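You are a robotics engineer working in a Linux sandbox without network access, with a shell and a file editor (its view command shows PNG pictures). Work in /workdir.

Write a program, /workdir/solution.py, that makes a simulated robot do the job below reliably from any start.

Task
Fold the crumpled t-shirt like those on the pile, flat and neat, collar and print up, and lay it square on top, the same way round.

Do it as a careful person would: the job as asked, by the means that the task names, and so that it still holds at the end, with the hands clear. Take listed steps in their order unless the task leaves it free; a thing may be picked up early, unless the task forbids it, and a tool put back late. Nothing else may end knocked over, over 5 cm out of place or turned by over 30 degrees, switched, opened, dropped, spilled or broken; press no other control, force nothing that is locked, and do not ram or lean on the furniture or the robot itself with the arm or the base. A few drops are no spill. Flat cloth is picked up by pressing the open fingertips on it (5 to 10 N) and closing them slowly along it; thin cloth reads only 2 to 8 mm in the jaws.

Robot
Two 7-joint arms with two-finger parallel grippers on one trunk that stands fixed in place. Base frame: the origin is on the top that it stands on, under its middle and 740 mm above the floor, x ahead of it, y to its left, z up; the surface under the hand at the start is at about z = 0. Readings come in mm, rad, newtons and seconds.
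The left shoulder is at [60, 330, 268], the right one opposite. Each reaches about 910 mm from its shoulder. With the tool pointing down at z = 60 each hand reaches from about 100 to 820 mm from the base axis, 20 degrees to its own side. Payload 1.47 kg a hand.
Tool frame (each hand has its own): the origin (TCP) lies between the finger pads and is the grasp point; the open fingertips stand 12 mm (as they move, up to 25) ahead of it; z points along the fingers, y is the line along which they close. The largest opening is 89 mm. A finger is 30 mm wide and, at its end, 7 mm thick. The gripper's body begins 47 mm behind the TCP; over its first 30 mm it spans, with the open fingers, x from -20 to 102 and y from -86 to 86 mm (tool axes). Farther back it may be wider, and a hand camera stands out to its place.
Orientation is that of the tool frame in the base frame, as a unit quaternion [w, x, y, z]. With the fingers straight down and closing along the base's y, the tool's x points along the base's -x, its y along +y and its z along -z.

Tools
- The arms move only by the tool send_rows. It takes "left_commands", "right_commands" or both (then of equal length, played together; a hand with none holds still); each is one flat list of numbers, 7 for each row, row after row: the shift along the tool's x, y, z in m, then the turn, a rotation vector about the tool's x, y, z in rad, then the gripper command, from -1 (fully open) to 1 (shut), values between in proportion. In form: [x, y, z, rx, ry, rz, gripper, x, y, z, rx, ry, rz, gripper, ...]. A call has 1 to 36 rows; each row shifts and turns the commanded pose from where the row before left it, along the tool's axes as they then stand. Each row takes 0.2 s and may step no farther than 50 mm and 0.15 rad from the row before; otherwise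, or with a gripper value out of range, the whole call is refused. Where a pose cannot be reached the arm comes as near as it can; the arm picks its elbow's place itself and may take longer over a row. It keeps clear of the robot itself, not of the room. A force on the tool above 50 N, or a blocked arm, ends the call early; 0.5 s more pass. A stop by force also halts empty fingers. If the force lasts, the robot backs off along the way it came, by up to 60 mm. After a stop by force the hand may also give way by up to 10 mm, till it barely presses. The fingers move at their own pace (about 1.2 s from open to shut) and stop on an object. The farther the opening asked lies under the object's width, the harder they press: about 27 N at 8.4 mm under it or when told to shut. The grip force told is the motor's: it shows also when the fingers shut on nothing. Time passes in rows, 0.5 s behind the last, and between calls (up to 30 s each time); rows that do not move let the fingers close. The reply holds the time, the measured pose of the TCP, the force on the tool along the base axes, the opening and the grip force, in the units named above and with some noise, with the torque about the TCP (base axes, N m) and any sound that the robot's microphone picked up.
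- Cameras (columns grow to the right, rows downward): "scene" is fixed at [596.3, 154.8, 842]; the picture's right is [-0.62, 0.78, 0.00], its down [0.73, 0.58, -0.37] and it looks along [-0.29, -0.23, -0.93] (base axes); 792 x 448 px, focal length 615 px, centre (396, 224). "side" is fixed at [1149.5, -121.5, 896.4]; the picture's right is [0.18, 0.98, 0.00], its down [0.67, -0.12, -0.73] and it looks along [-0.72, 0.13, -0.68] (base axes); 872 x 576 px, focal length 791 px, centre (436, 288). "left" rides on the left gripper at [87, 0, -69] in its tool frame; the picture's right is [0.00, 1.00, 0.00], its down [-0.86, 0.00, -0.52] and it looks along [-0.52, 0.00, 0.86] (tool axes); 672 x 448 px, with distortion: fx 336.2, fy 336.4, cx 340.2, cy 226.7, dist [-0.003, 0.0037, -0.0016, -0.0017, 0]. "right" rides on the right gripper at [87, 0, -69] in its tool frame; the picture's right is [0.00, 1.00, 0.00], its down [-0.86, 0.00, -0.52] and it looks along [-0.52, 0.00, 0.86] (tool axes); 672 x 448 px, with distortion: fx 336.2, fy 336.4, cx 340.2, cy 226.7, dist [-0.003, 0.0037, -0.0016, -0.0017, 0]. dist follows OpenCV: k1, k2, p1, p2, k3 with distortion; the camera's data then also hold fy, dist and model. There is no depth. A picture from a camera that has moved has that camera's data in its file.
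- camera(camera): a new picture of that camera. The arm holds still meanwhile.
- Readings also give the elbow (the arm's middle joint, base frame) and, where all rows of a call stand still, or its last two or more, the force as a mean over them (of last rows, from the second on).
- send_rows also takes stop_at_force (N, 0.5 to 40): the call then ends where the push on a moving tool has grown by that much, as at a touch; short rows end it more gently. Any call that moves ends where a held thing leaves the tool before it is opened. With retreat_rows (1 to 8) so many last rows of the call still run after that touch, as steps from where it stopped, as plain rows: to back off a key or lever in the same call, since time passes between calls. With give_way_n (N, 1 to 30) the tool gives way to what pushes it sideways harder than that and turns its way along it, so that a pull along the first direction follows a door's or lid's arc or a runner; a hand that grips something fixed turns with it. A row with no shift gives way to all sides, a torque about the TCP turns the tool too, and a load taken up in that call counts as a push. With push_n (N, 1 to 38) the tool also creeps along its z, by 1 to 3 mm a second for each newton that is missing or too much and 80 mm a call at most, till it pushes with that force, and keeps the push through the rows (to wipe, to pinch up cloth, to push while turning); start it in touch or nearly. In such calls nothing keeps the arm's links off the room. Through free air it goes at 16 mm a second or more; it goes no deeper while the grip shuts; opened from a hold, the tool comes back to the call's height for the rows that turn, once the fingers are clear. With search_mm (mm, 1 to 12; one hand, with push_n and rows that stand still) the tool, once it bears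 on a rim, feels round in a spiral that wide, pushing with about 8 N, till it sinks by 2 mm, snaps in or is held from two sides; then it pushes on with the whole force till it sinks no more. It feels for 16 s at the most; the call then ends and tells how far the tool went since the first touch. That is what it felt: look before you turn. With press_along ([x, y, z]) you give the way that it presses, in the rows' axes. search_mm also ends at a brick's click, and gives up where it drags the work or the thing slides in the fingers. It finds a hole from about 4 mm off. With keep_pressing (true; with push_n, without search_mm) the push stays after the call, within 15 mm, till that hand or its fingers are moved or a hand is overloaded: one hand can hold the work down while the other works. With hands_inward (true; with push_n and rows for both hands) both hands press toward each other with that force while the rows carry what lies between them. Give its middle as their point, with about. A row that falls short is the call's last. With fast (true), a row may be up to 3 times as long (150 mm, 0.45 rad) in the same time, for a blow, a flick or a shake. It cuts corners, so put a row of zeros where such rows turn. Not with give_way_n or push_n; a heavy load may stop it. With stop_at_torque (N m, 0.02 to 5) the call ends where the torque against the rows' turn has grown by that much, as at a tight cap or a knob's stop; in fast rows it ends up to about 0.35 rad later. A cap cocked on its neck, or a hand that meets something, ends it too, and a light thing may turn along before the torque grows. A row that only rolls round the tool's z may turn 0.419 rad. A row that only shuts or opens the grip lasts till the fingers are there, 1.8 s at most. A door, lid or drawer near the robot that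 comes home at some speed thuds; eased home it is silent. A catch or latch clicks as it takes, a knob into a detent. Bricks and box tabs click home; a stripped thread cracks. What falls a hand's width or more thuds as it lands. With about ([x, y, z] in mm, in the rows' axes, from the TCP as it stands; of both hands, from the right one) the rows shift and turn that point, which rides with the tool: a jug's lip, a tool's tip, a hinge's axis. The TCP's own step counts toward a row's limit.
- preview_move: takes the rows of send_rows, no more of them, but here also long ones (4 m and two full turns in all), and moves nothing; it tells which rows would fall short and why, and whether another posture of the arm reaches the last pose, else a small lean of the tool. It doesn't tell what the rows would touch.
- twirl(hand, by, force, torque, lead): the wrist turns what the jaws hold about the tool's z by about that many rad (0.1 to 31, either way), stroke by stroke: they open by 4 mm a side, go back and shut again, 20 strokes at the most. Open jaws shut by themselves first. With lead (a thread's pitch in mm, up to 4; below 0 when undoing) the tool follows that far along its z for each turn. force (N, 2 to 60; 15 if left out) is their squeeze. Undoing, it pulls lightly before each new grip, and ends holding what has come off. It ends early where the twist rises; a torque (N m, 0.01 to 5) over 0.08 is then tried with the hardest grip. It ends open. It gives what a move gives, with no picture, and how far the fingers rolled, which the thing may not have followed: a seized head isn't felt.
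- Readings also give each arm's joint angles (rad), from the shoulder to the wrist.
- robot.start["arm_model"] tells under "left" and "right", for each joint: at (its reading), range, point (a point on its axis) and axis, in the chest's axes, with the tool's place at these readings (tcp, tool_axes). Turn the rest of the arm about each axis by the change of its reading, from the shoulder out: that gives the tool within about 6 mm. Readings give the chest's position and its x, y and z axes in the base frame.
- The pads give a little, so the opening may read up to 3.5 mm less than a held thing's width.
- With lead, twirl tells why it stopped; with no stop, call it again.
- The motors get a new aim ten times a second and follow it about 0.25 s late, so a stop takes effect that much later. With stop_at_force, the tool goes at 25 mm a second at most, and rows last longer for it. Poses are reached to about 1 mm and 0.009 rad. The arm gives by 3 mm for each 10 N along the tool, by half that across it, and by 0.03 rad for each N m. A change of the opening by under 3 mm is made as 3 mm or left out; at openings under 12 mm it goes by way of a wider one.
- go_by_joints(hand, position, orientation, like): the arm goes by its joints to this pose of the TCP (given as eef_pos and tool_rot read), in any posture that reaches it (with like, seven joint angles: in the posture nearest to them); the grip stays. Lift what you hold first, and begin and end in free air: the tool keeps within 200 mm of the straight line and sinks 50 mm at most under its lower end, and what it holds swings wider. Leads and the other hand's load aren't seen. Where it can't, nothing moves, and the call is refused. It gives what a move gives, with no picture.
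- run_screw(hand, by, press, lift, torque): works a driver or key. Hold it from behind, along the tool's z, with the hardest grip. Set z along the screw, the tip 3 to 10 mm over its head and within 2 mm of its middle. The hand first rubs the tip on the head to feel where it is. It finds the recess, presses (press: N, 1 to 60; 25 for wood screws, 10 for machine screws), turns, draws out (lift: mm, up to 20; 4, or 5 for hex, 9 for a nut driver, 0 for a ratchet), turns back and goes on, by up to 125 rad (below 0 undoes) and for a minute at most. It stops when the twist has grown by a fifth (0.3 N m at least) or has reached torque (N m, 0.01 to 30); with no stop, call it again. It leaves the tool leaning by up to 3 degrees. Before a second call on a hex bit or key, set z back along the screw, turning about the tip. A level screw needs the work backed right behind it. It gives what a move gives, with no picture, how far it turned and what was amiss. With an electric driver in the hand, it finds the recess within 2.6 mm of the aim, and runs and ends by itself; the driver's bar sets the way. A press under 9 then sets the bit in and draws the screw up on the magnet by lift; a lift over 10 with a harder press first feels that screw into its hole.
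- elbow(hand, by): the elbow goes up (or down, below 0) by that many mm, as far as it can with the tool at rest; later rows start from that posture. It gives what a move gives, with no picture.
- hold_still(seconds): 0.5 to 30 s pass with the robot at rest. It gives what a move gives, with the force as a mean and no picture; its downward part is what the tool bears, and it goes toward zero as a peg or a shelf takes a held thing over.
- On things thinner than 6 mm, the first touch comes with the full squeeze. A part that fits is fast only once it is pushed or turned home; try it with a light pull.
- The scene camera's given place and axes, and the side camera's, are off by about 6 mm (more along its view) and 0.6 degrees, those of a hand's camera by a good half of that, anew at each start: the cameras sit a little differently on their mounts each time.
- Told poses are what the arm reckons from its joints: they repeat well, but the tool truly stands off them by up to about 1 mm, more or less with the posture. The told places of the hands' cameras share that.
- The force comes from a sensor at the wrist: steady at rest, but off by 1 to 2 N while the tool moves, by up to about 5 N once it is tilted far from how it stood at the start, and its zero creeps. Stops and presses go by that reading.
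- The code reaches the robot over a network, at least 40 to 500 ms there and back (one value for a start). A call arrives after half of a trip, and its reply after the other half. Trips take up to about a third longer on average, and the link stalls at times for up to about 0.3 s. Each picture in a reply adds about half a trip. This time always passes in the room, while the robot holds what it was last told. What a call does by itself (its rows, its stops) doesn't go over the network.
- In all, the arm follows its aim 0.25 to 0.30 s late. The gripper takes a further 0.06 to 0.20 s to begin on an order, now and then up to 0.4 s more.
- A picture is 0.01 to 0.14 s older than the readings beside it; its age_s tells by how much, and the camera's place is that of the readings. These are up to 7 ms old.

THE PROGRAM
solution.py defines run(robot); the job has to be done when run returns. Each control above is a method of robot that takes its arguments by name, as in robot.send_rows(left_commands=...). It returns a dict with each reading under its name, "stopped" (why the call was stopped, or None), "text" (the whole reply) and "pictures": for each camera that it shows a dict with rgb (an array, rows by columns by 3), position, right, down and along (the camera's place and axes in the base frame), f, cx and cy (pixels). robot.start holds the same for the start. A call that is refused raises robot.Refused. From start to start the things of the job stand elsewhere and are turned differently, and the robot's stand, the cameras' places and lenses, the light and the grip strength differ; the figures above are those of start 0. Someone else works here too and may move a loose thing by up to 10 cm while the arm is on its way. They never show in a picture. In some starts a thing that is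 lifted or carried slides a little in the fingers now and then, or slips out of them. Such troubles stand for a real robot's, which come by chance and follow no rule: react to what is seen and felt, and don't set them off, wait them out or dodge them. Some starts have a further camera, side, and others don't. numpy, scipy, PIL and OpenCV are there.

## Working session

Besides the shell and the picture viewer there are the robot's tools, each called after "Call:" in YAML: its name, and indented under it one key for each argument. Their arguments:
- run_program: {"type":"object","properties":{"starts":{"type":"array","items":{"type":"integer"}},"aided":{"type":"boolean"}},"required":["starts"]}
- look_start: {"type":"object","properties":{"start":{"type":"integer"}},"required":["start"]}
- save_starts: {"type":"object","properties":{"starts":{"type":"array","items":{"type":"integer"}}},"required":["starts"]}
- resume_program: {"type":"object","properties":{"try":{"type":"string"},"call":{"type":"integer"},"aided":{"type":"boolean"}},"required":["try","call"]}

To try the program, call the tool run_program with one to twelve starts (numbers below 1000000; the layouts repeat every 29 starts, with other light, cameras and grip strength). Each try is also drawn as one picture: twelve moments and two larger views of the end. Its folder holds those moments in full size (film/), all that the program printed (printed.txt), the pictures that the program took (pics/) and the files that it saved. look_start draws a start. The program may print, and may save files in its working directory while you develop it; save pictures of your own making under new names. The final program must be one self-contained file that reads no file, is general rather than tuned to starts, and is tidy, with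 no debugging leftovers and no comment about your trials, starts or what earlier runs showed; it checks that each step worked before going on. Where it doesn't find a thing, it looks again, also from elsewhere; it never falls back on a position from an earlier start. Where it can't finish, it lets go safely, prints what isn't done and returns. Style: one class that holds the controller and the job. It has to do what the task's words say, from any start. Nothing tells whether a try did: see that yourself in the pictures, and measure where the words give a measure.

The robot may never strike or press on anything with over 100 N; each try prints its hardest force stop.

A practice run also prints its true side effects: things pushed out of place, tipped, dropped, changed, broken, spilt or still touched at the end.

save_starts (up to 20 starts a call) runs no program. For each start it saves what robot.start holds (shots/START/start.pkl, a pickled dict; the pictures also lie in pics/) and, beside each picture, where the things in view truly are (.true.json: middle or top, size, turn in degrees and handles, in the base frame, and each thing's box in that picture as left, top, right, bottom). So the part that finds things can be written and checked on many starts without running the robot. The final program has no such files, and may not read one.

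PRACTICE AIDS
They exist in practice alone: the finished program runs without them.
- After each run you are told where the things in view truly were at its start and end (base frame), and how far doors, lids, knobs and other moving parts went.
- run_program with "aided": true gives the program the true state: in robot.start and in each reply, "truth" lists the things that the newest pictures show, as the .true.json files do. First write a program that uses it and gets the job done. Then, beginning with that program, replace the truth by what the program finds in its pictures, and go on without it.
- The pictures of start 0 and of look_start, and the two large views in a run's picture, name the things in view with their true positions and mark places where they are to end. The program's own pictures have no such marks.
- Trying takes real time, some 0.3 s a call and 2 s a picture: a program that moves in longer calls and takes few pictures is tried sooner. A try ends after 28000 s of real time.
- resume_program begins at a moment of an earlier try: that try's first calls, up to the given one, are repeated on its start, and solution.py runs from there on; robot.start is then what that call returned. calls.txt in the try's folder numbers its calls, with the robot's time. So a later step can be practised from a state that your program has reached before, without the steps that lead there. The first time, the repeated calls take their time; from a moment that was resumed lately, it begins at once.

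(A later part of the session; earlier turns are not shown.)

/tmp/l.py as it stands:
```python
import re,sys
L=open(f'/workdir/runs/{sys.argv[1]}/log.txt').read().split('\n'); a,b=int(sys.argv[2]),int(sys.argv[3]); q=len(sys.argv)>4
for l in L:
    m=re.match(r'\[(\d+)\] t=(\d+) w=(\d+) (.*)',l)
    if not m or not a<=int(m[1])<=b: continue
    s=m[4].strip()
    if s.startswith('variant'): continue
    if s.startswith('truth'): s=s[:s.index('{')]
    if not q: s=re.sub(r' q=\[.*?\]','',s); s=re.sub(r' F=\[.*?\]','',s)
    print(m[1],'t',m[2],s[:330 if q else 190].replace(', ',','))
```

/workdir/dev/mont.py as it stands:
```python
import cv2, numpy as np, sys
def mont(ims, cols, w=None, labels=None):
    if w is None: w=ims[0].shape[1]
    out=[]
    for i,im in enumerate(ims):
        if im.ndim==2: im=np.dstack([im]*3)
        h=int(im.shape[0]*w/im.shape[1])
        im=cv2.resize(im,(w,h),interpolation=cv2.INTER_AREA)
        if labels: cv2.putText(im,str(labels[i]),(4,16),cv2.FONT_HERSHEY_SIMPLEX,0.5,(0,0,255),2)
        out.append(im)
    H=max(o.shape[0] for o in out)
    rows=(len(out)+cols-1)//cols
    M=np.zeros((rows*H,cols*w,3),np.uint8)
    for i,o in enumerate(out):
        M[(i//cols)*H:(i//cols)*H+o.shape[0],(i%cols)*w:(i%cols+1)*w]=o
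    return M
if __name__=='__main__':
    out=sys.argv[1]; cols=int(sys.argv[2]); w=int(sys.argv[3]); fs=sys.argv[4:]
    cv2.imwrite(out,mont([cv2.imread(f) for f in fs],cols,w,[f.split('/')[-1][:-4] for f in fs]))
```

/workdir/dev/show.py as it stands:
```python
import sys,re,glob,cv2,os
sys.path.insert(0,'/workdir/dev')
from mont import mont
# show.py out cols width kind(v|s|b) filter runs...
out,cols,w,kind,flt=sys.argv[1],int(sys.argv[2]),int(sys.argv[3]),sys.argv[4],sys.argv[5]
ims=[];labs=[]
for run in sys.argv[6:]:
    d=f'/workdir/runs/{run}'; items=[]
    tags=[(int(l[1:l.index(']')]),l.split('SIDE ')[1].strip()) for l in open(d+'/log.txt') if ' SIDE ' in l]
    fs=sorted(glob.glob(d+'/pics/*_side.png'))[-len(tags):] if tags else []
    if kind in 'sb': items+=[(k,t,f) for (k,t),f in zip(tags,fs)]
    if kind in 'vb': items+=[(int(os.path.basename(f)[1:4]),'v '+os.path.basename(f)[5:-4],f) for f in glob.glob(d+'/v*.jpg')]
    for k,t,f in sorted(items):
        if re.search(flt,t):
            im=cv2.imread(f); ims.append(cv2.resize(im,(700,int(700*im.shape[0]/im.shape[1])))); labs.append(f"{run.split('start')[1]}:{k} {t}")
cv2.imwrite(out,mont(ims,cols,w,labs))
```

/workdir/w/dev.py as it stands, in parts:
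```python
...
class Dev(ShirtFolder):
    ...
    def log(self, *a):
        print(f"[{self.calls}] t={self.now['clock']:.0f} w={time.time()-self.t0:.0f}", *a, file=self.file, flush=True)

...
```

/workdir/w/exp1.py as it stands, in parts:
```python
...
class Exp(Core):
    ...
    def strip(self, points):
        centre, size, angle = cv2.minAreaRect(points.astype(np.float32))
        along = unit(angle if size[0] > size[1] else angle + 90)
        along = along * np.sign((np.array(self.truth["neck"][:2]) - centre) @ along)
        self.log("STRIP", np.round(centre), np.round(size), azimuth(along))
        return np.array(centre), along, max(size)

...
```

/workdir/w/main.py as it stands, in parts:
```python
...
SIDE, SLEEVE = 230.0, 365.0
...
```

View /tmp/a.png

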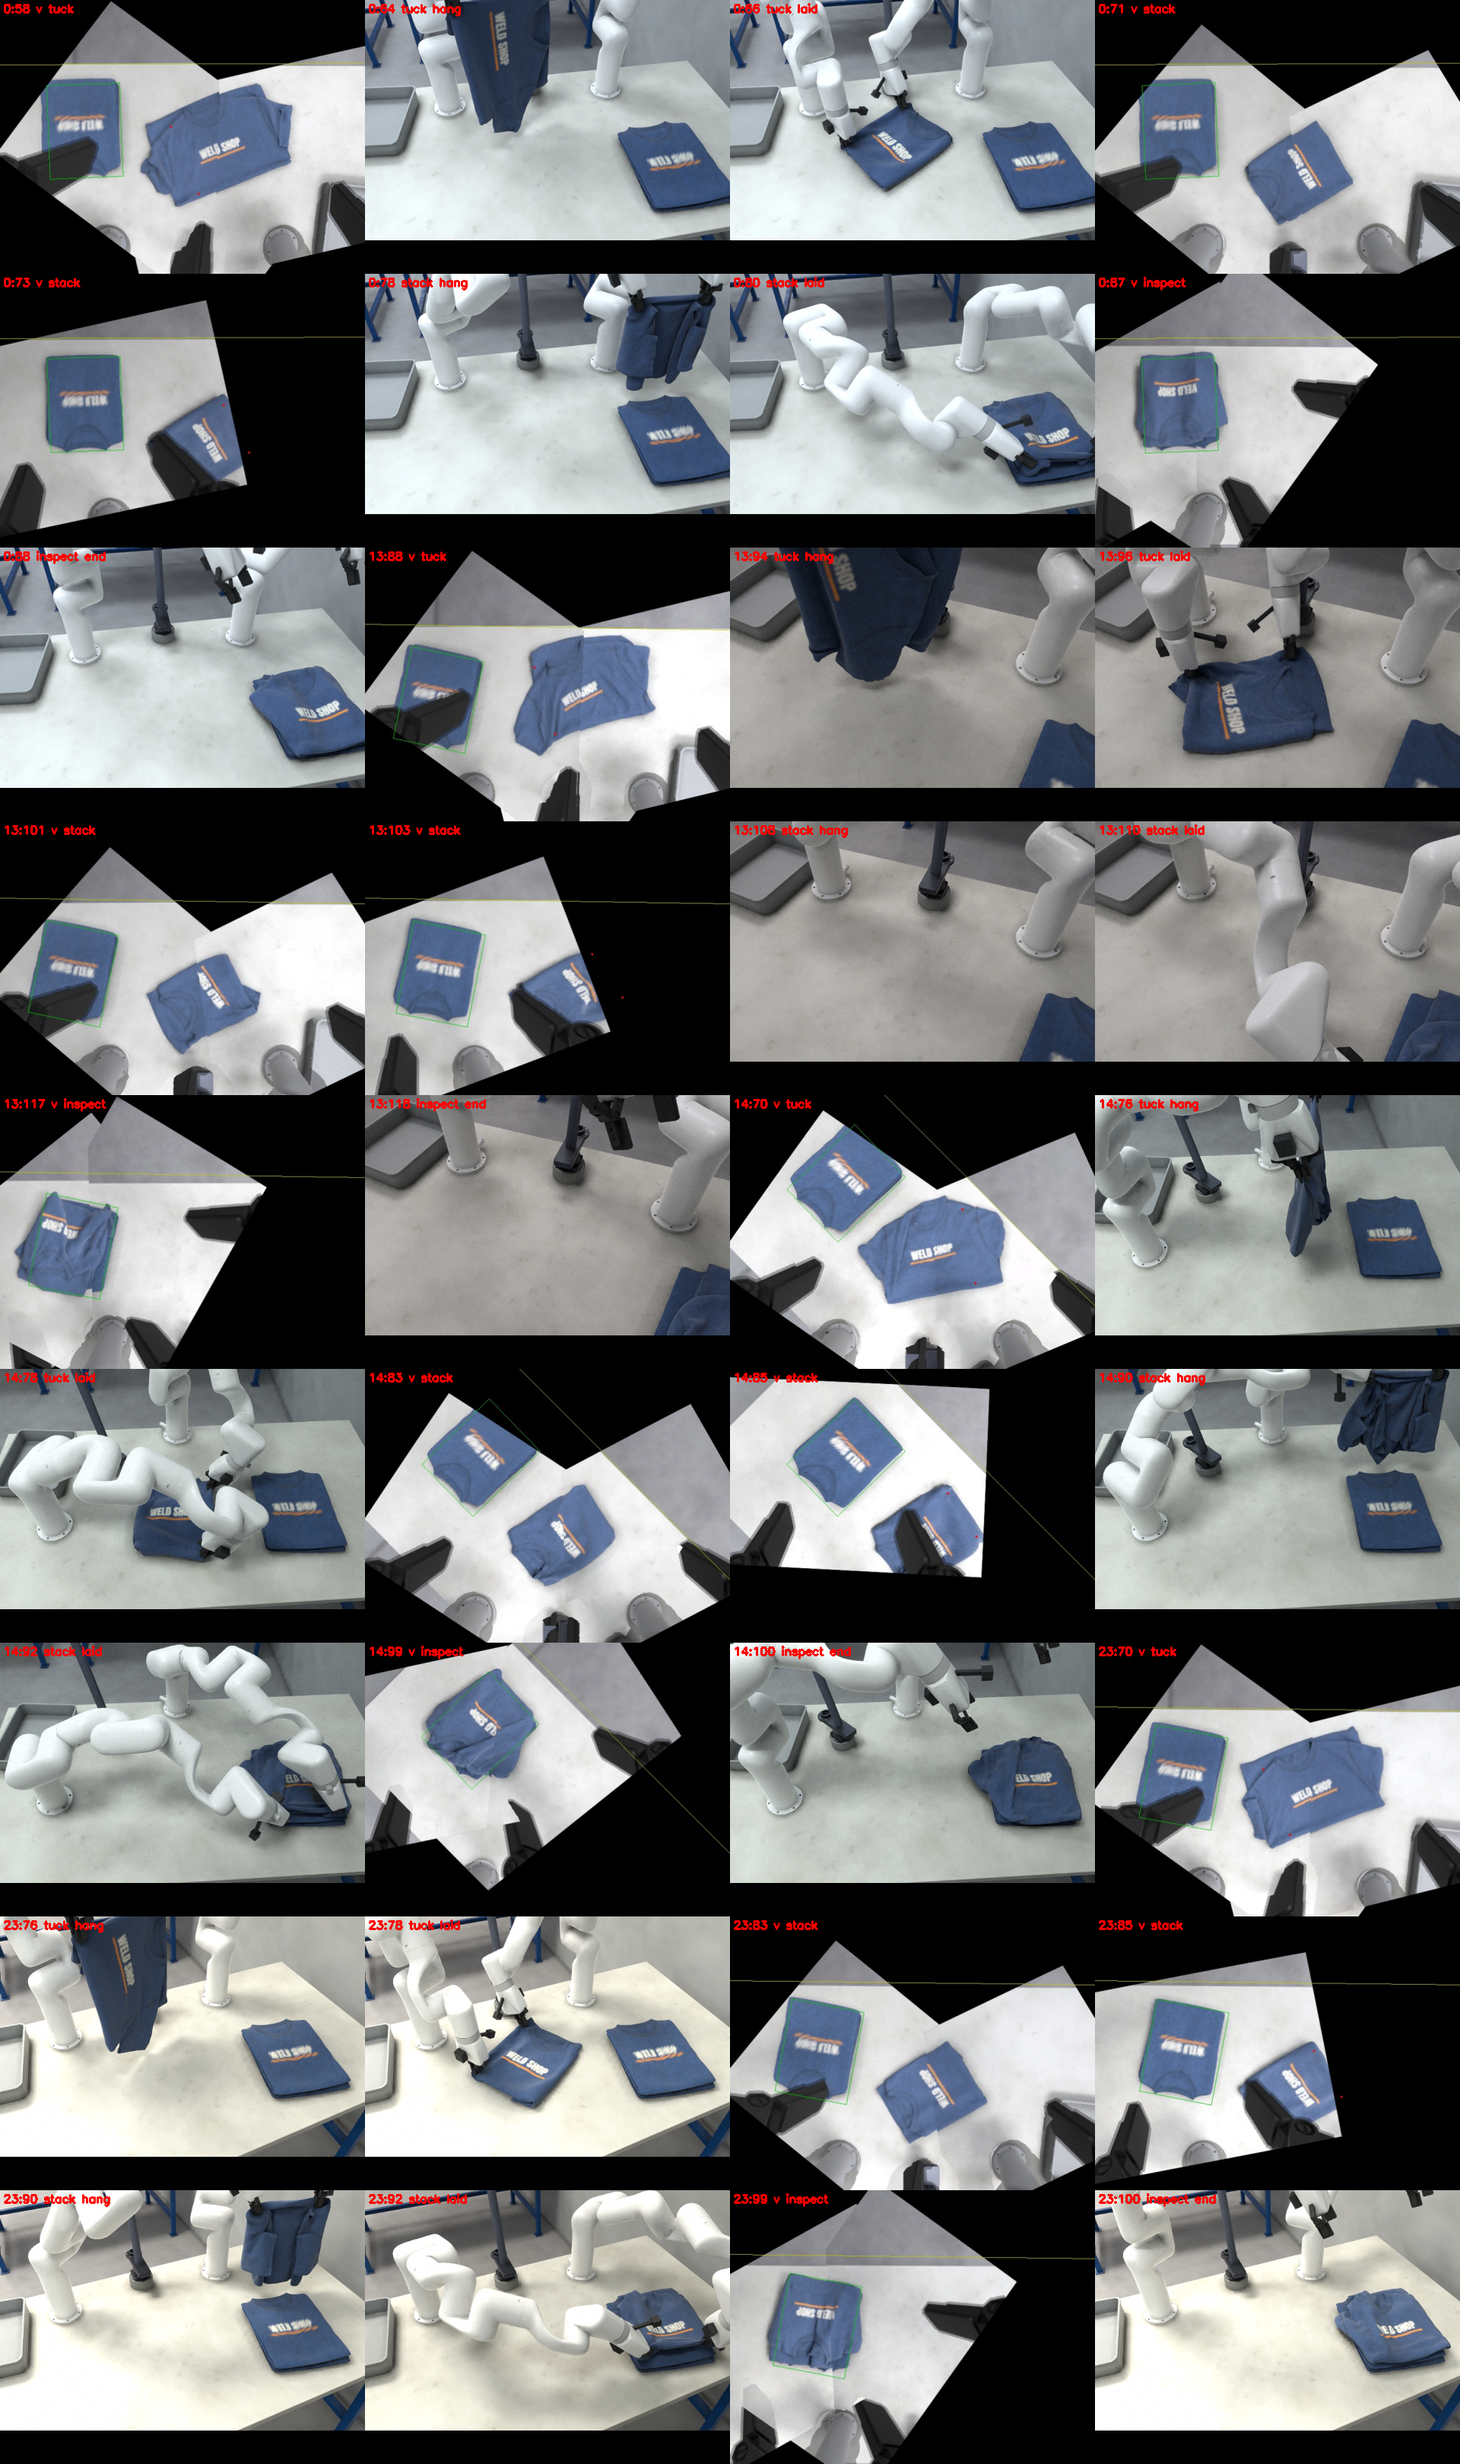

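```bash
cd /workdir; grep -H "SIZE\|SQUARED" runs/017_*/log.txt | cut -c1-200; for s in 0 2 3 14; do echo == $s; grep -A14 "===== halve" runs/017_start$s/log.txt | grep "PINCH\|PRINTS\|STRETCH" | cut -c1-260; done; python3 dev/show.py /tmp/a.png 4 480 v 'halve|tuck|stack' 017_start0 017_start2 017_start3 017_start14
```

```text
runs/017_start0/log.txt:[73] t=192 w=2507    SQUARED [[(404, -54), '22.8deg'], -135.0]
runs/017_start0/log.txt:[86] t=230 w=3025    SQUARED [[(435, -103), '141.2deg'], -133.4]
runs/017_start0/log.txt:[97] t=261 w=3365 SIZE [-133.4, 201.0, [128.7, 154.0], [198.0, 190.0]]
runs/017_start14/log.txt:[71] t=179 w=2573    SQUARED [[(367, -33), '18.7deg'], -159.9]
runs/017_start14/log.txt:[84] t=218 w=3081    SQUARED [[(423, -71), '142.3deg'], -166.6]
runs/017_start14/log.txt:[98] t=269 w=3656 SIZE [-166.6, 211.0, [151.8, 115.0], [187.0, 187.0]]
runs/017_start2/log.txt:[71] t=193 w=2556    SQUARED [[(385, -6), '27.9deg'], -149.4]
runs/017_start2/log.txt:[84] t=233 w=3083    SQUARED [[(430, -17), '148.5deg'], -153.8]
runs/017_start2/log.txt:[95] t=265 w=3451 SIZE [-153.8, 211.0, [159.2, 120.2], [187.0, 187.0]]
runs/017_start3/log.txt:[71] t=181 w=2634    SQUARED [[(361, 47), '-20.3deg'], -155.1]
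runs/017_start3/log.txt:[84] t=220 w=3128    SQUARED [[(418, 49), '-146.5deg'], -159.0]
== 0
[59] t=151 w=2146    PRINTS []
[59] t=151 w=2146    PRINTS [[(478, -79), '15.3deg']]
[59] t=151 w=2146 PINCH {'l': (285, 79), 'r': (399, -328)} [105.6, {'l': (196, 95), 'r': (375, -307)}] {'opening': 42}
[63] t=170 w=2350    STRETCH 476.0
== 2
[59] t=161 w=2248    PRINTS [[(748, 320), '146.4deg']]
[59] t=161 w=2248    PRINTS [[(512, 9), '1.9deg']]
[59] t=161 w=2248 PINCH {'l': (366, 228), 'r': (373, -212)} [90.9, {'l': (162, 129), 'r': (369, -260)}] {'opening': 42}
[63] t=176 w=2395    STRETCH 479.0
== 3
[59] t=150 w=2195    PRINTS [[(724, 319), '120.3deg']]
[59] t=150 w=2195    PRINTS [[(484, 63), '-18.7deg']]
[59] t=150 w=2196 PINCH {'l': (409, 291), 'r': (280, -98)} [71.7, {'l': (304, 288), 'r': (154, -126)}] {'opening': 42}
[63] t=164 w=2390    STRETCH 457.1
== 14
[59] t=151 w=2186    PRINTS [[(689, 276), '134.1deg']]
[59] t=151 w=2186    PRINTS [[(456, -11), '20.5deg']]
[59] t=151 w=2187 PINCH {'l': (245, 148), 'r': (396, -261)} [110.3, {'l': (160, 126), 'r': (310, -288)}] {'opening': 42}
[63] t=165 w=2373    STRETCH 480.3
```

View /tmp/a.png

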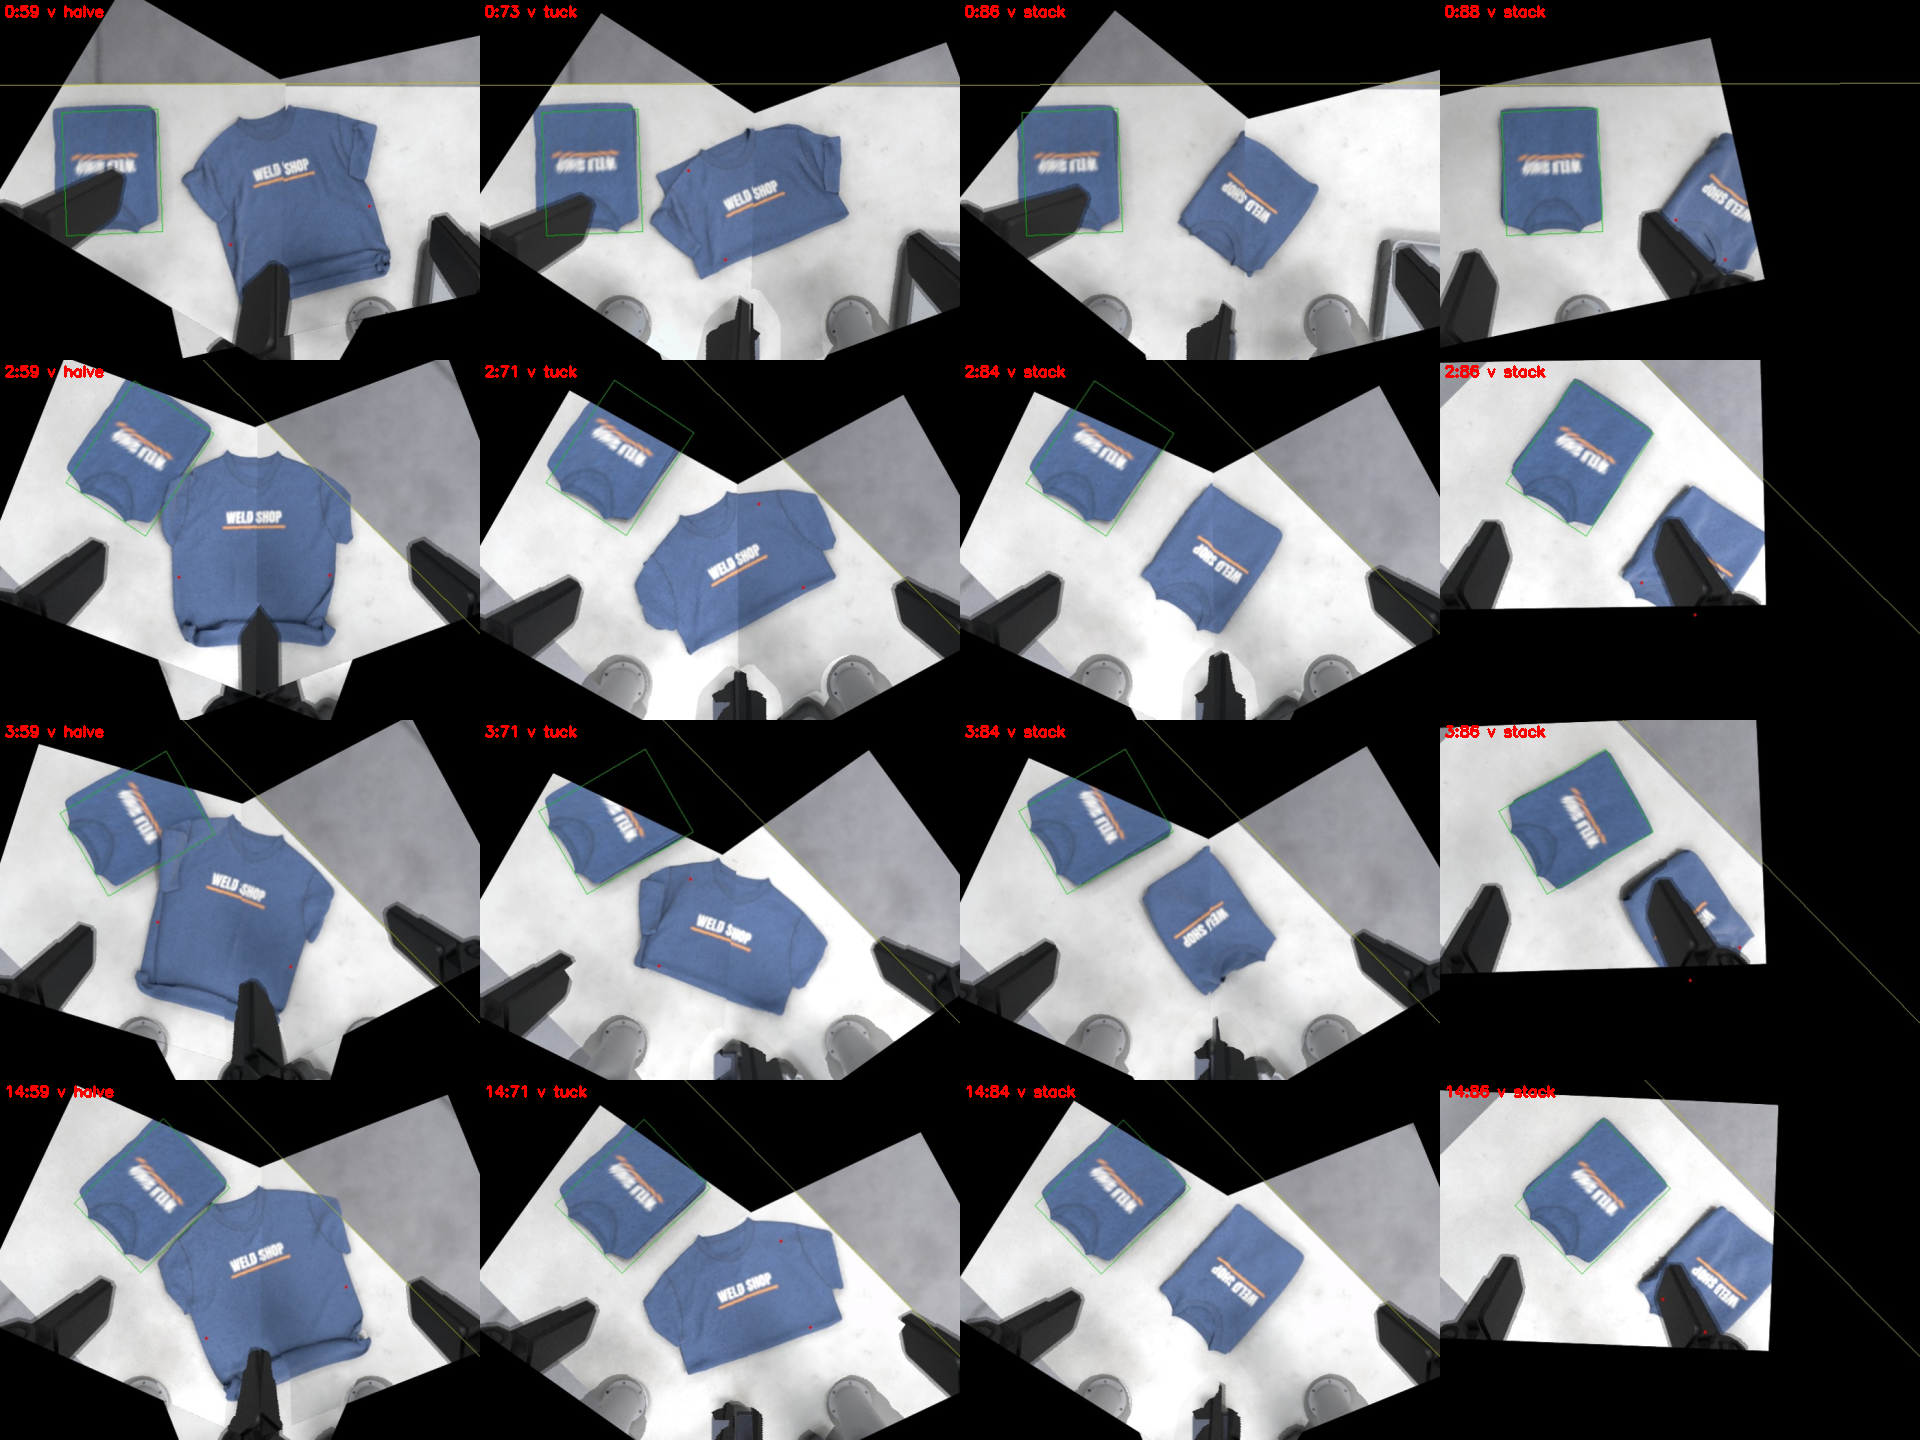

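```bash
cd /workdir; python3 - <<'P'
import cv2,glob,numpy as np
out=[]
for run in ('015_start0','015_start23'):
    d=f'runs/{run}'
    tags=[(int(l[1:l.index(']')]),l.split('SIDE ')[1].strip()) for l in open(d+'/log.txt') if ' SIDE ' in l]
    fs=sorted(glob.glob(d+'/pics/*_side.png'))[-len(tags):]
    row=[]
    for (k,t),f in zip(tags,fs):
        if t=='stack hang': row.append(cv2.resize(cv2.imread(f)[0:330,560:872],None,fx=2.6,fy=2.6,interpolation=cv2.INTER_CUBIC))
        if t=='inspect end': row.append(cv2.resize(cv2.imread(f)[230:560,560:872],None,fx=2.6,fy=2.6,interpolation=cv2.INTER_CUBIC))
    out.append(np.hstack(row))
im=np.vstack(out); im=np.clip((im/255.)**0.7*255,0,255).astype('uint8'); cv2.imwrite('/tmp/a.png',im)
P
python3 /tmp/l.py 017_start10 10 80 | grep -v truth | cut -c1-170 | head -90
```

```text
10 t 23 send  |l [379,416,471,15,30,8] w=88.8 |r [357,-105,5,-45,0,0] w=5.6
10 t 23 ===== take_lowest
10 t 23 PLAN [1.3,[(222,120),'-82.0deg']]
11 t 30 send  |l [379,415,470,15,30,8] w=88.8 |r [216,151,797,71,21,63] w=4.5
12 t 34 send  |l [379,415,470,15,30,8] w=88.8 |r [282,-276,350,14,0,0] w=4.5
13 t 37 send  |l [200,110,369,-57,14,-22] w=88.8 |r [282,-276,350,14,0,0] w=4.5
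14 t 37 END [(263,-82),-96.8]
14 t 37 NOOK [235.6,-403.9,140.0,-22.9,0.0,0.0]
15 t 39 send  |l [200,110,369,-57,14,-22] w=88.8 |r [234,-404,140,-23,-7,3] w=4.5
16 t 40 send  |l [219,7,370,-64,14,-28] w=88.8 |r [234,-404,140,-23,-7,3] w=4.5
17 t 40 END [(264,-81),-101.5]
17 t 40 PINCH {'l': (264,-81)} [-101.5] {}
18 t 43 send  |l [264,-80,16,-101,0,0] w=41.7 |r [234,-404,140,-23,-7,3] w=4.5
19 t 52 send  |l [265,-82,3,-101,0,0] w=4.5 |r [234,-404,140,-23,-7,3] w=4.5
19 t 52 ===== take_sleeve
20 t 55 send  |l [302,174,557,-33,-1,0] w=3.9 |r [302,-155,559,36,0,0] w=4.5
21 t 60 send stopped in row 5 (right hand): the force on the tool changed by as muc |l [302,267,559,-33,0,0] w=3.6 |r [302,-249,558,36,0,0] w=4.5
21 t 60 STRETCH 516.1
21 t 60 PLAN [0.8,[(402,-36),'22.0deg']]
21 t 60 PLAN [3.2,[(258,48),'176.0deg']]
22 t 63 send  |l [374,225,609,-11,15,-5] w=3.6 |r [561,-243,610,58,31,6] w=4.5
23 t 63 SIDE take_sleeve hang
24 t 66 send  |l [148,133,371,-11,0,0] w=3.6 |r [337,-334,370,58,0,0] w=4.5
24 t 66 NOOK [155.0,25.1,120.0,-72.7,0.0,0.0]
24 t 66 NOOK [256.0,-262.0,120.0,19.1,0.0,0.0]
25 t 68 send  |l [154,25,121,-73,0,0] w=3.6 |r [257,-262,121,19,-6,-2] w=4.5
26 t 70 send  |l [154,25,121,-72,0,0] w=59.9 |r [257,-262,121,19,-6,-2] w=4.5
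27 t 71 send  |l [154,24,211,-72,0,-1] w=59.9 |r [257,-262,121,19,-6,-2] w=4.5
28 t 73 send  |l [290,125,370,-42,23,-20] w=88.8 |r [257,-262,121,19,-6,-2] w=4.5
29 t 73 END [(326,-190),-165.4]
29 t 73 NOOK [160.9,-452.2,140.0,-50.4,0.0,0.0]
30 t 76 send  |l [290,125,370,-42,23,-20] w=88.8 |r [160,-452,139,-51,-9,11] w=4.5
31 t 78 send  |l [281,-101,370,-63,14,-28] w=88.8 |r [160,-452,139,-50,-9,11] w=4.5
32 t 78 END [(313,-287),-164.9]
32 t 78 NOOK [57.8,-114.0,140.0,90.5,-0.0,0.0]
32 t 78 GAP 19
33 t 80 send  |l [281,-101,370,-63,14,-28] w=88.8 |r [138,-375,140,-18,-23,17] w=4.5
33 t 80 ! right hand out of reach,approached as far as the arm can: row 5 (row 5: the arm would meet the robot's body; short by 8.0 mm and 0.052 rad)
34 t 81 send  |l [281,-101,370,-63,14,-28] w=88.8 |r [138,-375,140,-18,-23,17] w=4.5
34 t 81 ! right hand out of reach,approached as far as the arm can: row 1 (row 1: the arm would meet the robot's body; short by 46.0 mm and 0.157 rad)
35 t 82 send  |l [281,-101,370,-63,14,-28] w=88.8 |r [138,-375,140,-18,-23,17] w=4.5
35 t 82 ! right hand out of reach,approached as far as the arm can: row 1 (row 1: the arm would meet the robot's body; short by 50.0 mm and 0.157 rad)
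36 t 83 send  |l [281,-101,370,-63,14,-28] w=88.8 |r [138,-375,140,-18,-23,17] w=4.5
36 t 83 ! right hand out of reach,approached as far as the arm can: row 1 (row 1: the arm would meet the robot's body; short by 50.0 mm and 0.157 rad)
37 t 84 send  |l [281,-101,370,-63,14,-28] w=88.8 |r [138,-375,140,-18,-23,17] w=4.5
37 t 84 ! right hand out of reach,approached as far as the arm can: row 1 (row 1: the arm would meet the robot's body; short by 50.0 mm and 0.157 rad)
38 t 84 send  |l [281,-101,370,-63,14,-28] w=88.8 |r [138,-375,140,-18,-23,17] w=4.5
38 t 84 ! right hand out of reach,approached as far as the arm can: row 1 (row 1: the arm would meet the robot's body; short by 50.0 mm and 0.157 rad)
39 t 85 send  |l [281,-101,370,-63,14,-28] w=88.8 |r [138,-375,140,-18,-23,17] w=4.5
39 t 85 ! right hand out of reach,approached as far as the arm can: row 1 (row 1: the arm would meet the robot's body; short by 50.0 mm and 0.157 rad)
40 t 86 send  |l [281,-101,370,-63,14,-28] w=88.8 |r [138,-375,140,-18,-23,17] w=4.5
40 t 86 ! right hand out of reach,approached as far as the arm can: row 1 (row 1: the arm would meet the robot's body; short by 50.0 mm and 0.157 rad)
41 t 87 send  |l [281,-101,370,-63,14,-28] w=88.8 |r [138,-375,140,-18,-23,17] w=4.5
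41 t 87 ! right hand out of reach,approached as far as the arm can: row 1 (row 1: the arm would meet the robot's body; short by 50.0 mm and 0.157 rad)
41 t 87 FAILED a hand fell short of its goal
42 t 87 SIDE take_sleeve failed
42 t 87 ===== recover
43 t 88 send  |l [281,-101,370,-63,14,-28] w=59.9 |r [138,-375,140,-18,-23,17] w=4.5
44 t 90 send  |l [282,-51,370,-63,14,-28] w=59.9 |r [136,-423,199,-18,-23,18] w=4.5
45 t 93 send  |l [378,416,472,15,30,8] w=59.9 |r [137,-423,199,-18,-23,18] w=4.5
45 t 93 ===== take_lowest
45 t 93 PLAN [1.2,[(222,120),'-82.0deg']]
46 t 100 send  |l [379,415,470,15,30,8] w=59.9 |r [217,151,798,72,21,64] w=3.9
47 t 104 send  |l [379,415,470,15,30,8] w=59.9 |r [280,-278,353,14,0,0] w=3.9
48 t 107 send  |l [197,111,368,-58,14,-22] w=88.8 |r [280,-278,353,14,0,0] w=3.9
49 t 107 END [(141,-94),-87.6]
49 t 107 NOOK [458.8,-131.1,140.0,26.5,0.0,0.0]
50 t 110 send  |l [198,111,368,-58,14,-22] w=88.8 |r [458,-130,140,27,0,0] w=3.9
51 t 112 send  |l [111,63,371,-79,7,-37] w=88.8 |r [459,-131,140,26,0,0] w=3.9
52 t 112 END [(143,-93),-86.2]
52 t 112 PINCH {'l': (143,-93)} [-86.2] {}
53 t 115 send  |l [143,-93,15,-86,0,0] w=42.0 |r [459,-131,140,27,0,0] w=3.9
54 t 120 send  |l [143,-94,4,-87,0,0] w=3.9 |r [459,-131,140,26,0,0] w=3.9
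54 t 120 ===== take_sleeve
55 t 122 send  |l [143,-93,162,-86,0,1] w=3.9 |r [459,-131,180,26,0,0] w=3.9
55 t 122 ! left hand out of reach,approached as far as the arm can: row 4 (row 4: the arm would meet the other arm; short by 15.0 mm and 0.0 rad)
56 t 123 send  |l [144,-91,165,-86,0,0] w=3.9 |r [439,-134,225,29,0,0] w=3.9
56 t 123 ! left hand out of reach,approached as far as the arm can: row 1 (row 1: the arm would meet the other arm; short by 47.0 mm and 0.14 rad)
57 t 125 send  |l [268,118,480,-34,0,0] w=3.9 |r [300,-153,560,36,0,0] w=4.5
57 t 125 FAILED a hand fell short of its goal
58 t 125 SIDE take_sleeve failed
58 t 125 ===== recover
59 t 128 send  |l [268,118,480,-33,0,0] w=3.9 |r [298,-153,560,36,0,0] w=59.6
60 t 129 send  |l [268,169,480,-34,0,0] w=3.9 |r [298,-203,560,36,0,0] w=59.6
61 t 131 send  |l [268,169,480,-33,0,0] w=3.9 |r [379,-415,470,-15,30,-8] w=59.6
```

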